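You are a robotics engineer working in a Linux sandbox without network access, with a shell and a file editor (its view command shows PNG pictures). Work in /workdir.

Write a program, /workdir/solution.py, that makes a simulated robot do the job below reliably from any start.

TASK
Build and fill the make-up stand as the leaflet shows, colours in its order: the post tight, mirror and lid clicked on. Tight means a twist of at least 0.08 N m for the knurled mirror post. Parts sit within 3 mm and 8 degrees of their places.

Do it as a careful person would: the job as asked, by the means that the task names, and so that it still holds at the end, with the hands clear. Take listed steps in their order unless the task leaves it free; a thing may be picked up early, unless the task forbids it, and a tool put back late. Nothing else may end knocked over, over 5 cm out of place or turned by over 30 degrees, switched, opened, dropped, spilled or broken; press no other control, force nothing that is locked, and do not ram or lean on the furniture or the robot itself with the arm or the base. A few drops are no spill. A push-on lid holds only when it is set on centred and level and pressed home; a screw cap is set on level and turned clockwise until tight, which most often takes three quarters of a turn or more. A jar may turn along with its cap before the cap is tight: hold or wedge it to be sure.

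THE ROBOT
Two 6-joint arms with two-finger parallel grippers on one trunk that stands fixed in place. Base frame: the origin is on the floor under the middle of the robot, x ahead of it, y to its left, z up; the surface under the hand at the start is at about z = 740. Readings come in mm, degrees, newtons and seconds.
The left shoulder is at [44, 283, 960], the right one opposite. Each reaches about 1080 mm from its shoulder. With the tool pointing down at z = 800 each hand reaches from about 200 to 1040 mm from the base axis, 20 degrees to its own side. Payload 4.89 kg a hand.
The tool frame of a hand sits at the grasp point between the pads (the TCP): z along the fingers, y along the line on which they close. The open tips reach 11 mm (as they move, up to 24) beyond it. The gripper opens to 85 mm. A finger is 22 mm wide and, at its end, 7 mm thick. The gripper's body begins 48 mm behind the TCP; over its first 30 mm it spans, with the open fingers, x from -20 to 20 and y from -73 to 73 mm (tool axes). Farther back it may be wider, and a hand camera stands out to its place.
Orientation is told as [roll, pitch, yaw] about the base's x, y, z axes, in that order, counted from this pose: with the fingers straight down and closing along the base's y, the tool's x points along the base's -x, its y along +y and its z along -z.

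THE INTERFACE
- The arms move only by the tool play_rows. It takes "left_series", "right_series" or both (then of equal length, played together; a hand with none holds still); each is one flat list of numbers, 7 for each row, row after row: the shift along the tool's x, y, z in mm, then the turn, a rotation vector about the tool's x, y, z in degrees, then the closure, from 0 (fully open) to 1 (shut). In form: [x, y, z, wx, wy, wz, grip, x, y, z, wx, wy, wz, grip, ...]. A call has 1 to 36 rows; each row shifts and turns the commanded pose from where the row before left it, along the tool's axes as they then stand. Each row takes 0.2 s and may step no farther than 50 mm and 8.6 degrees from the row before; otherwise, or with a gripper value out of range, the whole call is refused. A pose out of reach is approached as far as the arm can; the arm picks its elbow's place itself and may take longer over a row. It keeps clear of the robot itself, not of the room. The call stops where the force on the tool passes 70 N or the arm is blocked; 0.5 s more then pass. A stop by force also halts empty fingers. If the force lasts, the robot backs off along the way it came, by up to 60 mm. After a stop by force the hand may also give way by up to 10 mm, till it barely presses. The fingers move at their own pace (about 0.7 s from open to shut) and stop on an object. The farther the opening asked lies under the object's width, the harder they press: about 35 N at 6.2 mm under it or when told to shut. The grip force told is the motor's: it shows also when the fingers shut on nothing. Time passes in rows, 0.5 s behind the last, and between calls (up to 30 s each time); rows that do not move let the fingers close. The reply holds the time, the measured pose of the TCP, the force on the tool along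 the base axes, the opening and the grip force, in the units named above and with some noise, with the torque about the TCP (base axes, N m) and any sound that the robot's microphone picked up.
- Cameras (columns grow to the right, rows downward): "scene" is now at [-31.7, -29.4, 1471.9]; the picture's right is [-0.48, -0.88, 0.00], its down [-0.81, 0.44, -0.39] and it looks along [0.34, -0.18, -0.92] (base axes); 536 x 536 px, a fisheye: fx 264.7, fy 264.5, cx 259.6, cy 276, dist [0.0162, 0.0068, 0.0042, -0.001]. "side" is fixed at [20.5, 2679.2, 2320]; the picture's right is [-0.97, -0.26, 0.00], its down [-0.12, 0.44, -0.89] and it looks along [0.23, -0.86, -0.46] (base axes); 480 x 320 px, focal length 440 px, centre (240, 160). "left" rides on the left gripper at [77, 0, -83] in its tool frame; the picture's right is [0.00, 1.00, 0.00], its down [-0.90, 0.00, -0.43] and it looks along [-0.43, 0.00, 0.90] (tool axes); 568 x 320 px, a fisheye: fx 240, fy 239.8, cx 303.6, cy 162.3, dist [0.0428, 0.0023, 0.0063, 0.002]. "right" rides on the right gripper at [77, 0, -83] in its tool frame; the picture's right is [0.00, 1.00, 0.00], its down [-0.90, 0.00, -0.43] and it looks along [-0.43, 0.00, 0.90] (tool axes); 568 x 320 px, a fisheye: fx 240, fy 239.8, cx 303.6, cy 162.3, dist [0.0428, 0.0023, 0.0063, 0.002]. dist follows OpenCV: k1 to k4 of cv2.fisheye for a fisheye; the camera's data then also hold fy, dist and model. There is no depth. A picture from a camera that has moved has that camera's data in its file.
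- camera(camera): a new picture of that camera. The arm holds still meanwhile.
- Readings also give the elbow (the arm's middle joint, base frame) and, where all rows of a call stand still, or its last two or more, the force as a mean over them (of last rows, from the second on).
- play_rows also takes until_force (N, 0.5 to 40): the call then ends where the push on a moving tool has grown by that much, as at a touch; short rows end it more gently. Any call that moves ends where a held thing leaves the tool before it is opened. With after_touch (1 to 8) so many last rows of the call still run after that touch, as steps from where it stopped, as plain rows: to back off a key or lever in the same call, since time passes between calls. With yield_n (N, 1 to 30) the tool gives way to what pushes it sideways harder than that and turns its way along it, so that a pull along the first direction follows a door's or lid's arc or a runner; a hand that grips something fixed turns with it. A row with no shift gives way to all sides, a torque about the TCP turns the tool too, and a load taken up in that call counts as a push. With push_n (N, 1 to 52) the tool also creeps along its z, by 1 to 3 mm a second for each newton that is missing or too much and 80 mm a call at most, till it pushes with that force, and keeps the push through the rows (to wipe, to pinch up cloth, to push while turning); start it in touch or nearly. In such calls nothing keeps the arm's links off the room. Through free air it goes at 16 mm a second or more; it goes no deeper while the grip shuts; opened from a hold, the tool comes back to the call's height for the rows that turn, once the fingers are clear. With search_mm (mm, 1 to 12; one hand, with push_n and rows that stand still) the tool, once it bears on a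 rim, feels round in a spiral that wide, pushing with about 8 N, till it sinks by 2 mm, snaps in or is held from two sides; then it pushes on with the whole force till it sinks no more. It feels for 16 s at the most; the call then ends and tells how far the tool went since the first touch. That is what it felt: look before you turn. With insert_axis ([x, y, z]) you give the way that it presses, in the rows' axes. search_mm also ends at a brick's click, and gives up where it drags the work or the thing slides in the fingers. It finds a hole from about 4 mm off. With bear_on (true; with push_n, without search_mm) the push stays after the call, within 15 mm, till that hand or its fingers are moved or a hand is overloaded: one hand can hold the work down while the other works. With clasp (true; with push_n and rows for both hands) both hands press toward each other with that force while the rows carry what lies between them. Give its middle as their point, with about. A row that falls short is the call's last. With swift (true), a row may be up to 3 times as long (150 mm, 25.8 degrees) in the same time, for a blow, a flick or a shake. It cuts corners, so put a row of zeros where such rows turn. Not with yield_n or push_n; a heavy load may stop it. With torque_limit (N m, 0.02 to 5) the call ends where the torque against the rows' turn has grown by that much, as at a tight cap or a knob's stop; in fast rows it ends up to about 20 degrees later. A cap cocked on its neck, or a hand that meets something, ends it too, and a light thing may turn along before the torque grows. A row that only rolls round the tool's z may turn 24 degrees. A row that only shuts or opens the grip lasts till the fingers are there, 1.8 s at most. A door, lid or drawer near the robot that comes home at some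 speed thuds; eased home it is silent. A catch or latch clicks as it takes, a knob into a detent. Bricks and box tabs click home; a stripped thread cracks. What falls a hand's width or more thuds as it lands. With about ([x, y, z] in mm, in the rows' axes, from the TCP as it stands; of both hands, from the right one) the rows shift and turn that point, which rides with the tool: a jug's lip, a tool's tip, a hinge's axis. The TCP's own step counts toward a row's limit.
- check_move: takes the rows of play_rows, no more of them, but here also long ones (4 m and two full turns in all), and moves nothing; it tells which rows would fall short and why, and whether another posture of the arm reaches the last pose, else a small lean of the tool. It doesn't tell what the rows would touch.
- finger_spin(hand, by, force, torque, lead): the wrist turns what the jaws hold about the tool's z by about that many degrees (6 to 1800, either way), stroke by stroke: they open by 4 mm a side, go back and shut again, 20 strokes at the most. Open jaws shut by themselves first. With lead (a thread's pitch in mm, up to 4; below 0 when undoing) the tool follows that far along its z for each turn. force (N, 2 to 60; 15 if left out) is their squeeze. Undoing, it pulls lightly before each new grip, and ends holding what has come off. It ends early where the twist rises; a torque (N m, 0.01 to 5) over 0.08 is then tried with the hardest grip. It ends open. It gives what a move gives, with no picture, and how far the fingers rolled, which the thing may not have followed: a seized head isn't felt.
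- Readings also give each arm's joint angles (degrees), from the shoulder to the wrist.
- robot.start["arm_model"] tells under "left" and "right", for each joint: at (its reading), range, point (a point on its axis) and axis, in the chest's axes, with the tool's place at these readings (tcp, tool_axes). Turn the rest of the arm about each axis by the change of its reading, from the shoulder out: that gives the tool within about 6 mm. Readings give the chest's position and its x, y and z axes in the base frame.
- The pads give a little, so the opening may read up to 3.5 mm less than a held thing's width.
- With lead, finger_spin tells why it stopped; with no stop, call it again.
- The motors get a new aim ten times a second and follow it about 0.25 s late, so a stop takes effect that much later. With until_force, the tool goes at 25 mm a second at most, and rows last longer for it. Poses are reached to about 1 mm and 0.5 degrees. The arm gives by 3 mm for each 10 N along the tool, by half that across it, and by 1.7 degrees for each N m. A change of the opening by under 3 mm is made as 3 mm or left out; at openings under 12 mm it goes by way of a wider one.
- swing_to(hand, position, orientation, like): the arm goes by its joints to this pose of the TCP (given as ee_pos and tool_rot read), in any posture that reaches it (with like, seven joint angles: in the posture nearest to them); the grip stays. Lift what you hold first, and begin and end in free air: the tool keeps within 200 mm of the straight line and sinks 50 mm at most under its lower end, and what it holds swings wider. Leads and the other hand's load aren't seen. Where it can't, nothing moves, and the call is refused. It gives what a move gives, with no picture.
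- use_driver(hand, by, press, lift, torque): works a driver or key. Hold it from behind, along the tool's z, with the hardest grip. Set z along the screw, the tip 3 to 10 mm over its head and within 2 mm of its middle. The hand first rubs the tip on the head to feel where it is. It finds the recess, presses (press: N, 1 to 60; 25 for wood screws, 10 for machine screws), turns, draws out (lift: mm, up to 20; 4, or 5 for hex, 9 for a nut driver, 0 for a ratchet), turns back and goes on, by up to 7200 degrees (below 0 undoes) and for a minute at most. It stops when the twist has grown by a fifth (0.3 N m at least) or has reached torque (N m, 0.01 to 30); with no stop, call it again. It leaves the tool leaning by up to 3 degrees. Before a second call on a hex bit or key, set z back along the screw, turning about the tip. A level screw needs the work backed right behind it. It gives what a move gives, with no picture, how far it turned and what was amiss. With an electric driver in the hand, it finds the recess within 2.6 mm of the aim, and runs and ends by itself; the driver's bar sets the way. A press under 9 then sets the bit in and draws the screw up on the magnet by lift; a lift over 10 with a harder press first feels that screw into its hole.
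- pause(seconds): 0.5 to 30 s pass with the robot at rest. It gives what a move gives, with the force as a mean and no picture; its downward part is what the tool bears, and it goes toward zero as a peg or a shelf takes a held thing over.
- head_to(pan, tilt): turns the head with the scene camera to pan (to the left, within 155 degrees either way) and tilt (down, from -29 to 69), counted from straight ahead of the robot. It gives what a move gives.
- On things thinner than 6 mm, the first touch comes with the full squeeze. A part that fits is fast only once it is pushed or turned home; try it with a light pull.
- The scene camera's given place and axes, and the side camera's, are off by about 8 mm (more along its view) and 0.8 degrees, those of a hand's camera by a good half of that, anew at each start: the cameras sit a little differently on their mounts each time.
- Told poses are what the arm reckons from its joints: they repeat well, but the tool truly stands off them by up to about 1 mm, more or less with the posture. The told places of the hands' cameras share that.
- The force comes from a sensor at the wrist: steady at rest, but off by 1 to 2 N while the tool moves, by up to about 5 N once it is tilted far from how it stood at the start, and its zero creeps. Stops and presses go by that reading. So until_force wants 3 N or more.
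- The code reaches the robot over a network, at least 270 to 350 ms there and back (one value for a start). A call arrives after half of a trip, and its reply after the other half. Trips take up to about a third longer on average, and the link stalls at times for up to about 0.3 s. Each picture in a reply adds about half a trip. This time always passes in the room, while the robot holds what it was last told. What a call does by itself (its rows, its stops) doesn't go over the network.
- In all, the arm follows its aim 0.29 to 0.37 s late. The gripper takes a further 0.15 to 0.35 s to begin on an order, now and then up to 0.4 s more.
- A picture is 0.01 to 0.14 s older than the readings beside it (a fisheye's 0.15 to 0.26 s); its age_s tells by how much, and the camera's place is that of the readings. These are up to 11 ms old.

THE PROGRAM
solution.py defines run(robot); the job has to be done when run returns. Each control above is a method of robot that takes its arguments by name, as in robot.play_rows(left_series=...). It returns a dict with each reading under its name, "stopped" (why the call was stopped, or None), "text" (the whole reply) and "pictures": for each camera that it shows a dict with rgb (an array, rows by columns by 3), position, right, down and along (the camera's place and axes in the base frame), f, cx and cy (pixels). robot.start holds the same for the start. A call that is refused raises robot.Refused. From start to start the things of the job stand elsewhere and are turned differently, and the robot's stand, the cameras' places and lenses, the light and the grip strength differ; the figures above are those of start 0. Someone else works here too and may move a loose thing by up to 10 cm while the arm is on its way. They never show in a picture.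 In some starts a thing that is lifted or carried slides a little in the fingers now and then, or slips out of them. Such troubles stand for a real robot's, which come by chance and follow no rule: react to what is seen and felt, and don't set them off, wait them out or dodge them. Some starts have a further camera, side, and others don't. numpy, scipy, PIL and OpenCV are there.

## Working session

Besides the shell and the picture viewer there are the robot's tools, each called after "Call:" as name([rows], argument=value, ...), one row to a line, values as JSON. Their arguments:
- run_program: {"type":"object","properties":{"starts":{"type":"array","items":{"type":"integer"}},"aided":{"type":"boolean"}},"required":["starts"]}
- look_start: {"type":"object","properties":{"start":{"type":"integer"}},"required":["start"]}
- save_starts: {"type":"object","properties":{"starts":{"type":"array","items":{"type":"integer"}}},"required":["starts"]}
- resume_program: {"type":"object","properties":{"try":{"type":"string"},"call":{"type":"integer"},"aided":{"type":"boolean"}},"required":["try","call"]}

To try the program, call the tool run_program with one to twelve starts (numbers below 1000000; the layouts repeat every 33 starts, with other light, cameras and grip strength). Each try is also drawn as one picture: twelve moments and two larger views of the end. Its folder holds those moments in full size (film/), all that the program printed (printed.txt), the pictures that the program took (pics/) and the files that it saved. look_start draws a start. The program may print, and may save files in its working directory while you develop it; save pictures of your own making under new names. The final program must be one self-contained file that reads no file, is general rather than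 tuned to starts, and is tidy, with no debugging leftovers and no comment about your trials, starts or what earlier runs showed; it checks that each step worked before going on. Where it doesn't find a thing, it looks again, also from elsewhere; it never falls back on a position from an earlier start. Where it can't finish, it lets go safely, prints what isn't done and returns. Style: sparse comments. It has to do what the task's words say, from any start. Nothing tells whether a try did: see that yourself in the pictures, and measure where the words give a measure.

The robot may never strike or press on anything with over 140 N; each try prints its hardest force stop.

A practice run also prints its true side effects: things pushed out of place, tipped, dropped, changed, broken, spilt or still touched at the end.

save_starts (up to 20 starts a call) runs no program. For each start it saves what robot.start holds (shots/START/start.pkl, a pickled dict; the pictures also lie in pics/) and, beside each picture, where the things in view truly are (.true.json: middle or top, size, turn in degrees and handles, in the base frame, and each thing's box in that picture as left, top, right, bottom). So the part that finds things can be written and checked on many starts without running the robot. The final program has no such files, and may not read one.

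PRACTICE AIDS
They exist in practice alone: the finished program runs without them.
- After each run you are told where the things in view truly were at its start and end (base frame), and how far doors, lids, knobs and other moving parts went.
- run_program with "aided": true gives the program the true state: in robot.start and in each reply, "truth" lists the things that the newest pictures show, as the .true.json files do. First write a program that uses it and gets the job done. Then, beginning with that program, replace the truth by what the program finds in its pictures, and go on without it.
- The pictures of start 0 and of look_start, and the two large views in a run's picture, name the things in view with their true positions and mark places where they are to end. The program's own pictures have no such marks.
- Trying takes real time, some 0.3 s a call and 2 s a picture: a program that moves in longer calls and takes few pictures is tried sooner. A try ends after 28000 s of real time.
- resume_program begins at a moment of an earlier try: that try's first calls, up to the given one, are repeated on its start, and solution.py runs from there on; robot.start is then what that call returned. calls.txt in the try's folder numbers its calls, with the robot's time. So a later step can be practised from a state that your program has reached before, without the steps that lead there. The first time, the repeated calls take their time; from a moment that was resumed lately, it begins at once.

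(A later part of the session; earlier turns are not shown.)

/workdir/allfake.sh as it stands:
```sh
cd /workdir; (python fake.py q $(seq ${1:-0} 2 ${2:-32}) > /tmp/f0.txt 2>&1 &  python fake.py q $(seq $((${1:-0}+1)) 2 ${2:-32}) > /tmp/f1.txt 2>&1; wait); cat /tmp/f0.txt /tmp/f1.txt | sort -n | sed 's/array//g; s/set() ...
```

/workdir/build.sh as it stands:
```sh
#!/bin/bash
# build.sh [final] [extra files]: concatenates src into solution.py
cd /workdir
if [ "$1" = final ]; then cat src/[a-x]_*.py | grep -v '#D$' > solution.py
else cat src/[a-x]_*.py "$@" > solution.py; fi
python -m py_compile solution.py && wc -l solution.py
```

```bash
cd /workdir; cat src/f_job.py
```

```text
# ---------------------------------------------------------------- the robot's skills

SURVEY = ((600, 330, 1020, 0, 85), (620, 60, 1020, 0, 55), (790, 150, 980, 90, 85), (830, 400, 980, -90, 30))
FOUND, SURE = 0.3, 0.45
MOVED = 7
TWIST, PITCH = 0.14, 1.25


class Worker:
    def __init__(self, robot):
        self.world, self.surveys, self.misses = World(), 0, 0
        self.arms = [Arm(robot, side, self.world) for side in SIDES]
        self.arms[0].other, self.arms[1].other = self.arms[::-1]

    def holder(self):
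        return next((arm for arm in self.arms if arm.held), None)

    def survey(self):
        """Pictures of the whole table, from other places each time."""
        views, stray = [], np.array([-15, 40, 10]) * (self.surveys % 3) * (-1) ** self.surveys
        self.surveys += 1
        for arm, (x, y, z, yaw, opening) in itertools.product(self.arms, SURVEY):
            arm.opening = opening
            arm.move(arm.within_reach(tool_pose((x, y * SIDES[arm.side], z) + stray, yaw * SIDES[arm.side])))
            views.append(arm.look())
        return views

    def look_round(self, spot, height, arm=None):
        """Pictures of a spot from three sides."""
        arm = arm or self.holder() or self.arms[int(spot[1] < 0)]
        arm.opening, views = arm.opening if arm.held else 85, []
        for yaw in (80, 0, -80):
            tool = tool_pose((*spot[:2], height), yaw + yaw_of(np.c_[spot - arm.shoulder]))
            for rise in (0, 25, 50, 80, 120):
                with contextlib.suppress(NoWay):
                    arm.move(arm.within_reach(shifted(tool, 15 * tool[:3, 0] + rise * Z)), least=8)
                    views.append(arm.look())
                    break
        return views

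    def calibrate(self, arm):
        """Measures how the arm's camera sits on its mount, from close views of the base."""
        base = self.world.base
        for _ in range(3):
            views = self.look_round(base.centre, 865, arm)
            if views and max(self.track(view, base) for view in views[::-1][:1] + views[:1]) < MOVED:
                self.world.calibrate(views, (4, 3, 2, 2))
                log("mount", arm.side, arm.mount[:3, 3], turn_of(arm.mount[:3, :3]), base.at[:3, 3])  #D
                return

    def overviews(self, thing):
        """Pictures in which to search for a thing: round where it was last seen, of the whole table, round the base."""
        world = self.world
        if thing.last_seen is not None:
            yield self.look_round(thing.last_seen, 930), (thing.last_seen, 300)
        if not self.holder():
            yield self.survey(), None
        for x, y in itertools.product((-130, 130), (-90, 90)) if world.base.at is not None else ():
            spot = apply(world.base.at, (x, y, 0))
            yield self.look_round(spot, 930), (spot, 300)

    def find(self, thing, guesses=()):
        """Searches for a thing, and checks each likely place from close by."""
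        world, ruled_out, best = self.world, [], (FOUND, None)
        loose = thing not in (world.base, world.rack)
        if loose and thing.at is not None:
            world.lose(thing)
        elif thing.at is not None:
            thing.last_seen = thing.centre
        for views, near in self.overviews(thing):
            if loose and near:
                self.review_carriers(views, near[0])
            for _ in range(3):
                if not views or world.locate(thing, views, near, loose, guesses, ruled_out) < FOUND / 2:
                    break
                ruled_out.append(thing.centre)
                close = self.look_round(thing.centre, thing.centre[2] + thing.shape.size + 35) or views
                rating = world.locate(thing, close, (thing.centre, 90), loose, guesses)
                if rating > SURE:
                    world.attach(thing)
                    return self.review_parts(views if near else close, thing.centre, thing)
                best = max(best, (rating, thing.at), key=lambda pair: pair[0])
            if loose:
                thing.at = None
        if best[1] is None:
            raise Missing(f"the {thing.name} can't be found")
        world.put(thing, best[1])

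    def review_carriers(self, views, spot):
        for carrier in self.world.base, self.world.rack:
            if norm((carrier.centre - spot)[:2]) < 130 + carrier.shape.size and self.world.refine(carrier, views) < FOUND:
                self.find(carrier)

    def review_parts(self, views, spot, *known):
        """Notes what has been knocked out of place round a spot."""
        world = self.world
        for thing in filter(is_round, world.scene(*known, *(arm.held for arm in self.arms))):
            if norm(thing.centre - spot) < 250 and world.colour_score(thing, views) < -0.2:
                log("knocked", thing.name, world.colour_score(thing, views))  #D
                before = thing.at
                if world.locate(thing, views, (thing.centre, 250), True, [before]) < SURE:
                    thing.at = before
                    if thing not in world.carrier:
                        world.lose(thing)
                elif mismatch(thing, thing.at, before)[0] > 4:
                    world.carrier.pop(thing, None)

    def reassess(self, arm):
        """Looks over the place where a hand has met something."""
        spot, arm.upset = arm.upset, None
        with contextlib.suppress(NoWay):
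            arm.back_off(80)
        views = self.look_round(spot, 950, arm)
        if views:
            self.review_carriers(views, spot)
            self.review_parts(views, spot)

    def track(self, view, thing):
        """Brings a thing's pose up to date, looking all round if in doubt, and gives how far that moved it."""
        world, before, points = self.world, thing.at, thing.shape.skin(12)[0]

        def shift():
            return np.median(norm(apply(thing.at, points) - apply(before, points)))
        rating = world.track(thing, view)
        log("  track", thing.name, round(rating, 2), (thing.at - before)[:3, 3])  #D
        if world.check_ends(thing, [view]) or rating < FOUND or shift() > MOVED:
            self.find(thing, [before, thing.at])
            thing.at = aligned(thing, thing.at, before)
        return shift()

    def watch(self, arm, thing):
        """Makes sure that a thing is still where it was, and gives the picture."""
        view, here, opening = arm.look(), arm.aim, arm.opening
        if self.track(view, self.world.carrier.get(thing, thing)) > MOVED:
            raise Moved(f"the {thing.name} is not where it was")
        if arm.aim is here:
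            return view
        arm.opening = opening
        arm.move(here)
        return arm.look()

    def close_on(self, arm, thing, grasp):
        """Goes the last bit to a grasp and shuts the fingers."""
        tool = thing.at @ grasp.tool
        if arm.go(tool, step=3, until_force=6):
            if norm((arm.at - tool)[:3, 3]) > 4:
                raise Trouble(f"the fingers met something on their way to the {thing.name}")
            arm.go(shifted(arm.aim, 0.8 * Z))
        elif kind(thing) == "divider" and grasp.width > 4 and arm.go(shifted(tool, -4 * Z), step=1.2, until_force=4):
            arm.go(shifted(arm.aim, 1.5 * Z))
        arm.grip(grasp.width - 7)
        slip = (inv(tool) @ arm.at)[:3, 3]
        log("  gripped", arm.width, slip, arm.force)  #D
        if not max(grasp.width - 4, 2) < arm.width < grasp.width + 2.5:
            arm.grip(grasp.opening)
            raise Trouble(f"the fingers missed the {thing.name}")
        arm.grasp = grasp.tool @ pose(slip * (1, 0, 1))

    def take_hold(self, thing, way):
        """Looks from over the carrier's load and again from over the thing, then takes hold of it."""
        world, arm, tool = self.world, way.arm, thing.at @ way.grasp.tool
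        tips, back = apply(tool, (0, 0, tip_reach(way.grasp.width)))[2], backwards(tool)
        high, low = (max(35, max(map(top_of, things)) + 15 - tips) for things in (world.group(world.carrier.get(thing, thing)), [thing]))
        arm.opening = way.grasp.opening
        log("pick", thing.name, arm.side, round(way.cost, 1), "tilt", round(angle(tool[:3, 2], -Z)), "yaw", round(yaw_of(tool[:3, :3] @ DOWN)), tool[:3, 3])  #D
        for rise in (high, low) if high > low + 30 else (low,):
            arm.move(arm.within_reach(shifted(tool, rise * back)))
            self.watch(arm, thing)
        tool = thing.at @ way.grasp.tool
        try:
            arm.go(shifted(tool, 0.8 * low * back))
            self.close_on(arm, thing, way.grasp)
        except Trouble:
            arm.barred.append(tool)
            arm.upset = tool[:3, 3]
            if thing not in (world.base, world.rack):
                thing.taken_from = thing.at
                world.lose(thing)
            raise

    def pick(self, thing, way):
        self.take_hold(thing, way)
        self.world.carrier.pop(thing, None)
        way.arm.held, thing.taken_from, self.misses = thing, thing.at, 0
        way.arm.back_off(25)

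    def slide(self, carrier, site):
        way = plan(self.arms, carrier, carrier.at, site)
        if not way:
            raise Trouble(f"the {carrier.name} can't be taken hold of")
        self.take_hold(carrier, way)
        arm = way.arm
        arm.play(between(carrier.at, site, 5, 2) @ arm.grasp, until_force=20)
        self.world.put(carrier, arm.at @ inv(arm.grasp))
        self.world.put(carrier, standing(*carrier.at[:2, 3], yaw_of(carrier.at)))
        arm.grip(way.grasp.opening)
        arm.back_off(60)
        self.track(arm.look(), carrier)

    def drag(self, thing, arm, tool, shift):
        log("drag", thing.name, arm.side, tool[:3, 3], tool[:3, 2], shift)  #D
        arm.grip(0)
        arm.move(shifted(tool, 35 * Z))
        self.watch(arm, thing)
        arm.go(shifted(tool, 10 * Z), step=5, until_force=6)
        self.touch_down(arm, tool)
        arm.bear_down(shifted(arm.aim, np.linspace(0, 1, 36)[:, None] * shift), push_n=6)
        thing.at = shifted(thing.at, shift)
        arm.back_off(40)

    def hand_over(self, thing, give, meeting, take):
        giver, taker = give.arm, take.arm
        self.pick(thing, give)
        giver.move(meeting @ giver.grasp)
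        taker.opening = take.grasp.opening
        log("handover", giver.aim[:3, 2], (meeting @ take.grasp.tool)[:3, 2])  #D
        try:
            taker.move(thing.at @ take.grasp.tool @ pose(-55 * Z))
            view, before = taker.look(), thing.at
            fit([view], [thing, giver.hand], [([thing], giver.at, (2, 2, 2, 2, 3, 2))], (7, 5, 3, 2))
            log("  held out", round(support([view], [thing, giver.hand], [thing]), 2), (thing.at - before)[:3, 3], turn_of(thing.at[:3, :3] @ before[:3, :3].T))  #D
            taker.go(thing.at @ take.grasp.tool @ pose(-40 * Z))
            self.close_on(taker, thing, take.grasp)
        except Trouble:
            taker.go(taker.aim @ pose(-50 * Z), step=10)
            taker.park()
            raise
        giver.release(give.grasp.opening)
        taker.held, thing.taken_from = thing, thing.at
        giver.go(giver.aim @ pose(-70 * Z), step=10)
        giver.park()

    def sight(self, arm, seat):
        """Measures the seat and the thing in the hand in one picture, and gives how far the thing has slid."""
        world, thing = self.world, arm.held
        view = self.watch(arm, seat.anchor) if seat.anchor else arm.look()
        if seat.anchor in world.carrier:
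            world.refine(seat.anchor, [view], (1, 1, 0.01, 0.01, 0.01, 0.01), (4, 2, 2))
        before, points = thing.at, thing.shape.skin(12)[0]
        world.locate_in_hand(thing, view)
        arm.grasp = inv(thing.at) @ arm.at
        return norm(apply(thing.at, points) - apply(before, points)).max()

    def hover(self, arm, seat, steepest):
        """Brings the held thing over its seat, and gives the turn in which it is to go in."""
        thing = arm.held
        for _ in range(3):
            costs = hold_costs(arm, thing, seat.at, Grasp(arm.grasp, arm.width, 0, None), steepest)
            if costs.min() == np.inf:
                raise NoWay(f"the {thing.name} can't be put there as it is held")
            costs += angle((seat.at @ turns_of(thing) @ arm.grasp)[:, :3, 0], arm.aim[:3, 0]) / 200
            turn = turns_of(thing)[costs.argmin()]
            log("place", thing.name, arm.side, round(costs.min(), 1), "yaw", round(yaw_of((seat.at @ turn @ arm.grasp)[:3, :3] @ DOWN)), seat.at[:3, 3])  #D
            arm.move(shifted(seat.at @ turn @ arm.grasp, (seat.entry + SAG + 8) * Z))
            if self.sight(arm, seat) < 5:
                arm.go(shifted(seat.at @ turn @ arm.grasp, (seat.entry + 7) * Z), step=3, until_force=6)
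                if self.sight(arm, seat) < 3:
                    return turn
        raise Trouble(f"the {thing.name} keeps sliding in the fingers")

    def place(self, arm, seat, steepest=STEEPEST):
        thing, width = arm.held, arm.width
        turn, arm.heard = self.hover(arm, seat, steepest), ""
        if seat.anchor and kind(thing) == "divider":
            self.slot_in(arm, seat.at @ turn, seat.entry > FRAME_DEPTH)
        else:
            home = seat.at @ turn @ arm.grasp
            arm.settle(shifted(home, (seat.entry + 4) * Z))
            self.sink(arm, home, min((seat.entry + seat.catch) / 2, seat.catch + 6) if seat.anchor else 12)
        threaded = seat.anchor and kind(thing) == "post"
        if threaded:
            self.screw(arm)
        fast = threaded or not seat.catch or self.click(arm, 7)
        if not fast and not self.misses:
            raise Trouble(f"the {thing.name} does not click on")
        arm.release(width + LEAVE_GAP)
        thing.at = seat.at @ turn
        arm.back_off(45)
        if not fast:
            self.push_home(arm, thing)

    def touch_down(self, arm, home, force=4):
        """Lowers the hand till it bears, and gives how far above home that is."""
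        if not arm.go(shifted(arm.aim, -((arm.aim - home)[2, 3] + 30) * Z), step=1.2, until_force=force):
            raise Trouble("the hand finds no support")
        log("  lowered", (inv(home) @ arm.at)[:3, 3])  #D
        return (arm.at - home)[2, 3]

    def sink(self, arm, home, limit):
        """Lowers the held thing till it bears, and feels for the way in if that is too high up."""
        if self.touch_down(arm, home) > limit:
            arm.bear_down(np.array([arm.aim] * 2), push_n=9, search_mm=4)
            if (arm.at - home)[2, 3] > limit:
                raise Trouble(f"the {arm.held.name} does not go in")

    def wipe(self, arm, goal, stations):
        """Leads the held divider through stations, each reached in so many rows.

        A station gives the heights of the near and the far end over the frame, the shifts along and across,
        and how wide the divider wipes along, across, and with its far end."""
        half, end = arm.held.shape.high[0], np.sign(arm.grasp[0, 0])
        counts, *columns = np.array(stations, float).T
        rows = np.arange(1, counts.sum() + 1)
        near, far, along, across, *widths = (np.interp(rows, np.cumsum(counts), column) for column in columns)
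        stir, sway, swing = (width * np.sin(2 * np.pi * rows / period) for width, period in zip(widths, (12, 14, 17)))
        shifts = np.c_[end * (along + stir), across + sway + swing / 2, FRAME_DEPTH + (near + far) / 2]
        turns = np.degrees(end * np.c_[0 * rows, far - near, -swing] / (2 * half))
        if arm.play(goal @ pose(shifts, rot(turns)) @ arm.grasp, until_force=18):
            raise Trouble(f"the {arm.held.name} does not go in")
        log("  wiped", stations[-1][1:3], (inv(arm.aim) @ arm.at)[:3, 3] * (-end, 1, -1), arm.force @ arm.at[:3, :3] * (-end, 1, -1), end * (np.array(arm.reading[arm.side + "_ft_torque"]) @ arm.at[:3, :3]))  #D

    def slot_in(self, arm, goal, crossing):
        """Levels a divider on the frame beside its grooves, then eases it in: near end, far end, middle."""
        if crossing:
            self.wipe(arm, goal, [(0, 21, 21, 0, 0, 0, 0, 0), (6, 18, 18, 0, 8, 2.6, 0, 0), (42, 10, 10, 0, 8, 2.6, 0, 0),
                                  (24, 7, 7, 0, 8, 0.3, 0, 0)])
        else:
            self.wipe(arm, goal, [(0, 7, 7, 0, 0, 0, 0, 0), (6, 7, 7, 0, 8, 0, 0, 0)])
        level = goal @ pose(FRAME_DEPTH * Z) @ arm.grasp
        self.touch_down(arm, level)
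        arm.go(shifted(arm.aim, -8.5 * Z), step=1)
        slid = (arm.at - level)[2, 3]
        log("  lowered", np.array([0, 0, -slid]), arm.force)  #D
        arm.go(shifted(level, (slid + 2) * Z), step=3)
        if not -3.5 < slid < 9:
            raise Trouble(f"the {arm.held.name} does not bear on the frame")
        arm.grasp, play = pose(slid * Z) @ arm.grasp, 2.5 if crossing else 3.4
        self.wipe(arm, goal, [(0, 2, 2, 0, 8, 0, 0, 0), (10, 1.5, 5, 0, 0, 0, 0, 0), (3, 1.5, 5, 0, 0, 0, 2, 0),
                              (18, 0.5, 5, -2.4, 0, 0, 2, 0), (32, -2.5, 3, -play, 0, 0, 2, 0),
                              (21, -2.5, 2.5, play, 0, 0, 1.8, 0), (14, -1.8, 1.5, play, 0, 0, 0.4, 0),
                              (8, -1.8, 0, play + 0.2, 0, 0, 0, 2.5), (43, -1.8, -2.2, play + 0.5, 0, 0, 0, 2.5),
                              (4, -2, -2.4, play, 0, 1.2, 1.2, 1.5), (58, -4.5, -4.5, play - 0.5, 0, 1.8, 1.6, 2),
                              (5, -5, -5, play - 0.5, 0, 0, 0, 0)])
        if self.touch_down(arm, goal @ arm.grasp) > 3.3:
            raise Trouble(f"the {arm.held.name} does not go in")

    def click(self, arm, steps):
        """Presses down, a little harder with each step, and tells whether a snap was heard."""
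        for _ in range(steps):
            arm.go(shifted(arm.aim, -2 * Z), step=1)
            log("  press", arm.at[:3, 3], arm.force)  #D
            if "snap" in arm.heard or arm.force[2] > 42:
                break
        arm.go(shifted(arm.aim, (arm.at - arm.aim)[2, 3] * Z), step=2)
        return "snap" in arm.heard

    def push_home(self, arm, thing):
        """Presses on a part's top with the shut fingers, which can push harder than they can hold."""
        self.watch(arm, thing)
        top = pose(apply(thing.at, thing.shape.high * Z), arm.aim[:3, :3]) @ pose(-tip_reach(0) * Z)
        arm.go(shifted(top, 22 * Z), step=8)
        arm.grip(0)
        self.touch_down(arm, top)
        fast = self.click(arm, 14)
        arm.back_off(30)
        if not fast:
            raise Trouble(f"the {thing.name} does not click on")

    def screw(self, arm):
        arm.held = None
        for _ in range(3):
            arm.call("finger_spin", hand=arm.side, by=1300, force=20, torque=TWIST, lead=PITCH)
            if "torque asked for" in arm.reading["text"]:
                return
        raise Trouble("the post does not get tight")
```

```bash
cd /workdir; cat src/g_job.py
```

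```text
# ---------------------------------------------------------------- the job

class Job(Worker):
    def __init__(self, robot):
        super().__init__(robot)
        self.seats, self.rack_home, self.arranged = {}, None, False

    def take_stock(self):
        """Finds everything, reads the leaflet and measures the cameras."""
        world, views = self.world, self.survey()
        world.table = Table(views)
        for carrier in world.base, world.rack:
            if world.locate(carrier, views) < FOUND:
                self.find(carrier)
            world.calibrate(views, (8, 5, 3, 2))
        for thing in world.things.values():
            if thing.at is None and world.locate(thing, views) < FOUND:
                thing.at = None
        world.calibrate(views, (4, 3, 2))
        log("table", world.table.__dict__)  #D
        orders = world.read_leaflet(views)
        for thing in world.things.values():
            if thing.at is None:
                self.find(thing)
        for arm in self.arms[::-1]:
            self.calibrate(arm)
        self.lay_out(orders)

    def lay_out(self, orders):
        """The parts' places, in the order of the leaflet's steps."""
        things, base = self.world.things, self.world.base
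        seats = {"long divider": Seat(standing(0, FRAME_Y, 0, PLATE), base, FRAME_DEPTH)}
        for name, x in zip(("first", "second", "third"), (0, -36, 36)):
            seats[name + " short divider"] = Seat(standing(x, FRAME_Y, 90, PLATE), base, 30)
        seats["post"] = Seat(standing(0, STUD_Y, 0, PLATE), base, 10, 4)
        seats["mirror"] = Seat(standing(0, STUD_Y, 0, PLATE + 62.5), base, 13, 3)
        seats["cup"] = Seat(standing(-108, RING_Y, 0, PLATE), base, 6)
        seats["pot"] = Seat(standing(108, RING_Y, 0, PLATE), base, 6)
        seats["lid"] = Seat(standing(0, 0, 0, 50), things["pot"], 5, 1.5)
        for row, y in ROWS.items():
            for hue, x in zip(orders[row], COLUMNS):
                seats[f"{hue} {row}"] = Seat(standing(x, y, 0, PLATE), base, 30)
        self.seats = {things[name]: seat for name, seat in seats.items()}

    @staticmethod
    def steepest(thing):
        return 5 if kind(thing) == "post" else 35

    def fittings(self):
        """For each part and grasp, the tool poses on the base that put it in among the parts before it."""
        base, fittings = self.world.base, {}
        stand = [Thing(base.name, base.shape, standing(0, 0))]
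        for thing, seat in self.seats.items():
            at, fittings[thing] = stand[0 if seat.anchor is base else -1].at @ seat.offset, []
            for grasp in grasps_of(thing):
                if angle(grasp.tool[:3, 2], -Z) < self.steepest(thing) and grasp.cost < 1.2:
                    tools = at @ turns_of(thing) @ grasp.tool
                    points, radii = hand_points(round(grasp.width + LEAVE_GAP))
                    clear = clearance(apply(tools, points), radii, stand) > 1.5
                    fittings[thing].append((grasp, inv(stand[0].at) @ tools[clear]))
            stand.append(Thing(thing.name, thing.shape, at))
        return fittings

    def fitters(self, thing):
        """The arms that can reach a part's place."""
        tools = self.world.base.at @ np.concatenate([tools for _, tools in self.fittings[thing]])
        return [arm for arm in self.arms if effort(arm, tools).min() < np.inf]

    def make_room(self, carrier, needs):
        for _ in range(6):
            site, blockers = best_site(self.world, self.arms, carrier, needs)
            if np.allclose(site, carrier.at):
                return
            way = [Thing(carrier.name, carrier.shape, at) for at in between(carrier.at, site, 30, 10)]
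            for blocker in blockers:
                if not self.restage(blocker, self.arms, keep_out=way):
                    raise Trouble(f"the {blocker.name} can't be moved out of the way")
            self.slide(carrier, site)

    def arrange(self):
        """Slides the rack and the base, where that is needed, to where the arms can work on them."""
        world, arms, parts = self.world, self.arms, self.undone()
        if self.holder():
            self.put_down(self.holder())
        for part in parts:
            if part.at is None:
                self.recover(part)
        racked = [thing for thing in parts if world.carrier.get(thing) is world.rack]
        if racked:
            before = world.rack.at
            self.make_room(world.rack, [(inv(world.rack.at) @ thing.at @ np.concatenate(
                [turns_of(thing) @ grasp.tool for grasp, _ in self.fittings[thing]]), dict.fromkeys(arms, 0)) for thing in racked])
            if self.rack_home is None and not np.allclose(before, world.rack.at):
                self.rack_home = before
        needs = []
        for thing in parts:
            ways = {arm: [tools for grasp, tools in self.fittings[thing]
                          if hold_costs(arm, thing, thing.at, grasp).min() < np.inf] for arm in arms}
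            if thing in racked and any(ways.values()):
                taker = max(arms, key=lambda arm: len(ways[arm]))
                needs.append((np.concatenate(ways[taker]), {taker: 0, taker.other: np.inf}))
            else:
                needs.append((np.concatenate([tools for _, tools in self.fittings[thing]]),
                              {arm: 0 if ways[arm] else 3 for arm in arms}))
        self.make_room(world.base, needs)
        self.arranged = True

    def lay_downs(self, arm, thing, keep_out):
        """Poses in the open at which an arm can let go of a thing: upright, any way up, and just over the table."""
        users, rests = self.fitters(thing) or self.arms, RESTS[kind(thing)]
        for tilts, rise in ((0,), 0), (rests, 0), (rests, 5):
            yield from (shifted(at, rise * Z) for at in stagings(self.world, thing, tilts, users, keep_out, arm))

    def put_down(self, arm, keep_out=()):
        """Frees a hand by setting what it holds on the table, and sees how that has come to rest."""
        thing = arm.held
        for at in self.lay_downs(arm, thing, keep_out):
            with contextlib.suppress(NoWay):
                self.place(arm, Seat(at))
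            if not arm.held:
                return self.find(thing, [at])
        raise Trouble(f"there is no place to put the {thing.name} down")

    def takings(self, thing):
        return sorted((way for arm in self.arms for way in holds(arm, thing, thing.at)), key=lambda way: way.cost)

    def restage(self, thing, users, goal=None, keep_out=()):
        """Moves a thing to where, and turns it to how, one of the users can take it on to the goal; tells if it could."""
        def onward(at):
            return goal is None or plan(users, thing, at, goal, self.steepest(thing))

        def carry(at):
            way = plan(self.arms, thing, thing.at, at)
            if way:
                self.pick(thing, way)
                self.place(way.arm, Seat(at))
            return way

        takings = self.takings(thing)
        if not takings:
            return False
        upright = list(itertools.islice(filter(onward, stagings(self.world, thing, (0,), users, keep_out)), 4))
        if any(map(carry, upright)):
            return True
        if upright and is_round(thing) and kind(thing) != "lid":
            for at in stagings(self.world, thing, (max(RESTS[kind(thing)][:2]),), users, keep_out):
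                if plan(self.arms, thing, at, upright[0]) and carry(at):
                    return True
        for at, giver in itertools.product([goal][:goal is not None] + upright[:1], self.arms):
            handover = plan_handover(giver, thing, at, self.steepest(thing))
            if handover:
                self.hand_over(thing, *handover)
                if at is not goal:
                    self.place(giver.other, Seat(at))
                return True
        for way in takings[:6]:
            if any(hold_costs(way.arm, thing, at, way.grasp, STEEPEST).min() < np.inf
                   for at in self.lay_downs(way.arm, thing, keep_out)):
                self.pick(thing, way)
                self.put_down(way.arm, keep_out)
                return True
        return False

    def crowd(self, thing, at, distance):
        """The parts that could be taken away from round a pose of a thing and from over it, the nearest first."""
        points, undone = apply(shifted(at, np.outer((0, 25, 50), Z)), thing.shape.skin(12)[0]), self.undone()
        gaps = {other: other.distance(points).min() for other in self.seats if other is not thing and other.at is not None
                and (other in undone or kind(other) in ("cup", "polish", "lipstick"))}
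        return [other for other in sorted(gaps, key=gaps.get) if gaps[other] < distance]

    def clear_around(self, thing):
        """Moves other parts away till the hand has room to take a part and to put it in its place."""
        goal, earlier = self.seats[thing].at, list(self.seats)[:list(self.seats).index(thing)]
        keep_out = [Thing("spot", Shape(rod("table", 90, (0, 1))), standing(*at[:2, 3])) for at in (thing.at, goal)]
        if self.takings(thing):
            others = [other for other in self.crowd(thing, goal, 90) if other not in earlier]
            if any(self.restage(other, self.arms, keep_out=keep_out) for other in others):
                return
        else:
            crowd = self.crowd(thing, thing.at, 90)[:4]
            for count in range(1, len(crowd) + 1):
                with self.world.without(crowd[:count]):
                    helps = self.takings(thing)
                if helps and all(self.restage(other, self.arms, keep_out=keep_out) for other in crowd[:count]) and (
                        self.restage(thing, self.arms, keep_out=keep_out)):
                    return
        way = thing not in self.world.carrier and plan_drag(self.world, self.arms, thing)
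        if way:
            self.drag(thing, *way)
        self.find(thing)
        raise Trouble(f"the {thing.name} can't be taken")

    def undone(self):
        return [thing for thing in self.seats if self.world.carrier.get(thing) is not self.world.base]

    def in_place(self, thing):
        goal = self.seats[thing].at
        return norm((thing.centre - apply(goal, thing.shape.centre)) * (1, 1, 0.7)) < 2.6 and mismatch(thing, thing.at, goal)[1] < 6

    def sits(self, thing, views):
        """Whether the pictures show a part in its place."""
        world, start, ideas = self.world, thing.at, []
        for rise in (0, 8, 16) if kind(thing) == "divider" else (0,):
            thing.at = shifted(start, rise * Z)
            ideas.append((world.refine(thing, views, SETTLED, (4, 3, 2)) - rise / 200, thing.at))
        edges, thing.at = max(ideas, key=lambda idea: idea[0])
        world.check_ends(thing, views)
        log("  seated", thing.name, round(edges, 2), round(world.colour_score(thing, views), 2), apply(inv(self.seats[thing].at) @ thing.at, thing.shape.centre) - thing.shape.centre, round(mismatch(thing, thing.at, self.seats[thing].at)[1], 1))  #D
        return edges + world.colour_score(thing, views) / 2 > 0.1 and self.in_place(thing)

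    def approve(self, thing, views=()):
        """Counts a part as done if it is seen in its place, from all round if need be."""
        world, at = self.world, thing.at
        world.carrier[thing] = world.base
        if not (views and self.sits(thing, views)):
            thing.at = at
            views = self.look_round(thing.centre, 880) or views
            if not (views and world.refine(world.base, views) > FOUND and self.sits(thing, views)):
                self.find(thing, [thing.at])
                if not self.in_place(thing):
                    return
                world.carrier[thing] = world.base
        if kind(thing) in ("divider", "post", "mirror"):
            thing.at = aligned(thing, self.seats[thing].at, thing.at)

    def recover(self, thing):
        """Finds a part that has fallen. One that has dropped neatly into its place may stay there."""
        seat = self.seats[thing]
        self.find(thing, [at for at in (thing.taken_from, seat.at) if at is not None])
        if thing is self.undone()[0] and not seat.catch and self.in_place(thing):
            self.approve(thing)

    def advance(self, thing):
        """Takes one step towards having a part in its place."""
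        world, seat, arm = self.world, self.seats[thing], self.holder()
        if arm and (arm.held is not thing or self.misses >= (1 if kind(thing) == "divider" else 2)):
            self.misses = 0
            return self.put_down(arm)
        for part in self.undone():
            if part.at is None:
                return self.recover(part)
        if not arm:
            if any(self.restage(other, self.arms) for other in self.crowd(thing, seat.at, 2)):
                return
            way = plan(self.arms, thing, thing.at, seat.at, self.steepest(thing))
            if not way:
                return self.prepare(thing)
            self.pick(thing, way)
            arm = way.arm
        try:
            self.place(arm, seat, self.steepest(thing))
        except NoWay:
            return self.put_down(arm) if arm.held else None
        view = arm.look()
        self.track(view, world.base)
        self.approve(thing, [] if kind(thing) == "divider" else [view])

    def prepare(self, thing):
        """Does something about a part that no arm can take straight to its place."""
        racked, goal = self.world.carrier.get(thing) is self.world.rack, self.seats[thing]
        if racked or not self.fitters(thing):
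            self.arrange()
            if plan(self.arms, thing, thing.at, goal.at, self.steepest(thing)):
                return
        if racked or not self.restage(thing, self.fitters(thing), goal.at):
            self.clear_around(thing)

    def persist(self, step, finished):
        """Repeats a step, whatever goes wrong in it, till it is finished."""
        for arm in self.arms:
            arm.barred = []
        troubles = collections.Counter()
        for _ in range(30):
            if finished():
                return
            try:
                for arm in self.arms:
                    if arm.upset is not None:
                        self.reassess(arm)
                step()
            except Trouble as trouble:
                log("TROUBLE", trouble)  #D
                self.misses += not isinstance(trouble, Moved)
                self.withdraw()
                troubles[str(trouble)] += 1
                if troubles[str(trouble)] >= trouble.patience:
                    raise
        raise Trouble("a step keeps failing")

    def withdraw(self):
        for arm in self.arms:
            if arm.aim[2, 3] < TABLE + 200:
                with contextlib.suppress(Trouble):
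                    arm.back_off(30)

    def inspect(self):
        """Looks the whole stand over once more."""
        world, base = self.world, self.world.base
        views = self.look_round(apply(base.at, (0, FRAME_Y, 0)), 900)
        world.refine(base, views)
        for thing in self.seats:
            if kind(thing) not in ("divider", "post"):
                self.approve(thing, views)

    def build(self):
        world = self.world
        self.persist(self.take_stock, lambda: self.seats)
        self.persist(self.arrange, lambda: self.arranged)
        for _ in range(3):
            for part in self.seats:
                self.persist(lambda: self.advance(self.undone()[0]), lambda: part not in self.undone())
            self.inspect()
            if not self.undone():
                break
        if self.rack_home is not None:
            self.persist(lambda: self.slide(world.rack, self.rack_home),
                         lambda: mismatch(world.rack, world.rack.at, self.rack_home)[0] < 15)

    def leave(self):
        """Sets down whatever is still held and takes the hands away."""
        for arm in self.arms:
            with contextlib.suppress(Trouble):
                if arm.held:
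                    self.put_down(arm)
            with contextlib.suppress(Trouble):
                if arm.held:
                    arm.go(shifted(arm.aim, -250 * Z), step=4, until_force=4)
                    arm.release(arm.width + LEAVE_GAP)
                    arm.back_off(60)
                arm.park()


def run(robot):
    job = Job(robot)
    try:
        job.build()
    except Trouble as trouble:
        print("Stopped:", trouble)
    finally:
        job.leave()
    if job.undone() or not job.seats:
        print("Not done:", ", ".join(thing.name for thing in job.undone()) or "the whole stand")
```

```bash
cd /workdir; export OMP_NUM_THREADS=1; ./build.sh; time bash allfake.sh 2>&1 | cut -c1-200
```

```text
2251 solution.py
0 ok sim 822 cpu 36 picks 19 [('base', 18.9, (([-60., -15.]), -15), [])] 
1 ok sim 769 cpu 34 picks 19 [('base', 20.8, (([-45.,   0.]), -45), [])] 
2 ok sim 882 cpu 31 picks 21 [('rack', 11.2, (([-30.,   0.]), 0), []), ('base', 15.8, (([-30.,  15.]), 15), [])] 
3 ok sim 777 cpu 27 picks 18 [] 
4 ok sim 830 cpu 26 picks 19 [] 
5 ok sim 791 cpu 18 picks 19 [] 
6 ok sim 772 cpu 33 picks 19 [('base', 24.1, (([-105.,  -15.]), 0), [])] 
7 ok sim 826 cpu 55 picks 20 [('base', 33.2, (([-120.,   45.]), 45), ['cup'])] 
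8 ok sim 859 cpu 29 picks 21 [] 
9 ok sim 742 cpu 19 picks 19 [] 
10 ok sim 829 cpu 20 picks 20 [('rack', 10.4, (([-30.,   0.]), 0), [])] 
11 ok sim 778 cpu 18 picks 18 [] 
12 ok sim 749 cpu 18 picks 18 [] 
13 ok sim 833 cpu 30 picks 21 [('rack', 12.4, (([-45.,  15.]), 0), []), ('base', 19.1, (([-75., -30.]), -30), [])] 
14 ok sim 797 cpu 19 picks 18 [] 
15 ok sim 764 cpu 19 picks 18 [] 
16 ok sim 849 cpu 25 picks 21 [('rack', 11.2, (([-30.,   0.]), 0), [])] 
17 ok sim 783 cpu 21 picks 20 [] {'the right hand has no room there'}
18 ok sim 817 cpu 29 picks 20 [] {'the left arm finds no clear way'}
19 ok sim 846 cpu 36 picks 20 [] 
20 ok sim 734 cpu 21 picks 18 [] 
21 ok sim 790 cpu 25 picks 18 [] 
22 ok sim 752 cpu 19 picks 18 [] 
23 ok sim 840 cpu 49 picks 20 [('base', 22.8, (([-75.,  45.]), -30), [])] 
24 ok sim 736 cpu 19 picks 18 [] 
25 ok sim 789 cpu 39 picks 19 [('base', 23.6, (([-45.,  15.]), -15), [])] 
26 ok sim 794 cpu 31 picks 19 [('base', 16.4, (([-45., -15.]), 15), [])] 
27 ok sim 809 cpu 42 picks 20 [('base', 21.2, (([-45., -15.]), 30), [])] 
28 ok sim 797 cpu 26 picks 19 [('base', 18.3, (([-60.,   0.]), -15), [])] 
29 ok sim 786 cpu 30 picks 19 [('base', 18.3, (([-45.,   0.]), 30), [])] 
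30 ok sim 830 cpu 34 picks 20 [('base', 18.3, (([-60.,   0.]), -30), [])] 
31 ok sim 752 cpu 17 picks 18 [] 
32 ok sim 792 cpu 23 picks 18 [] 
real	7m59.048s
user	15m2.453s
sys	0m8.728s
```

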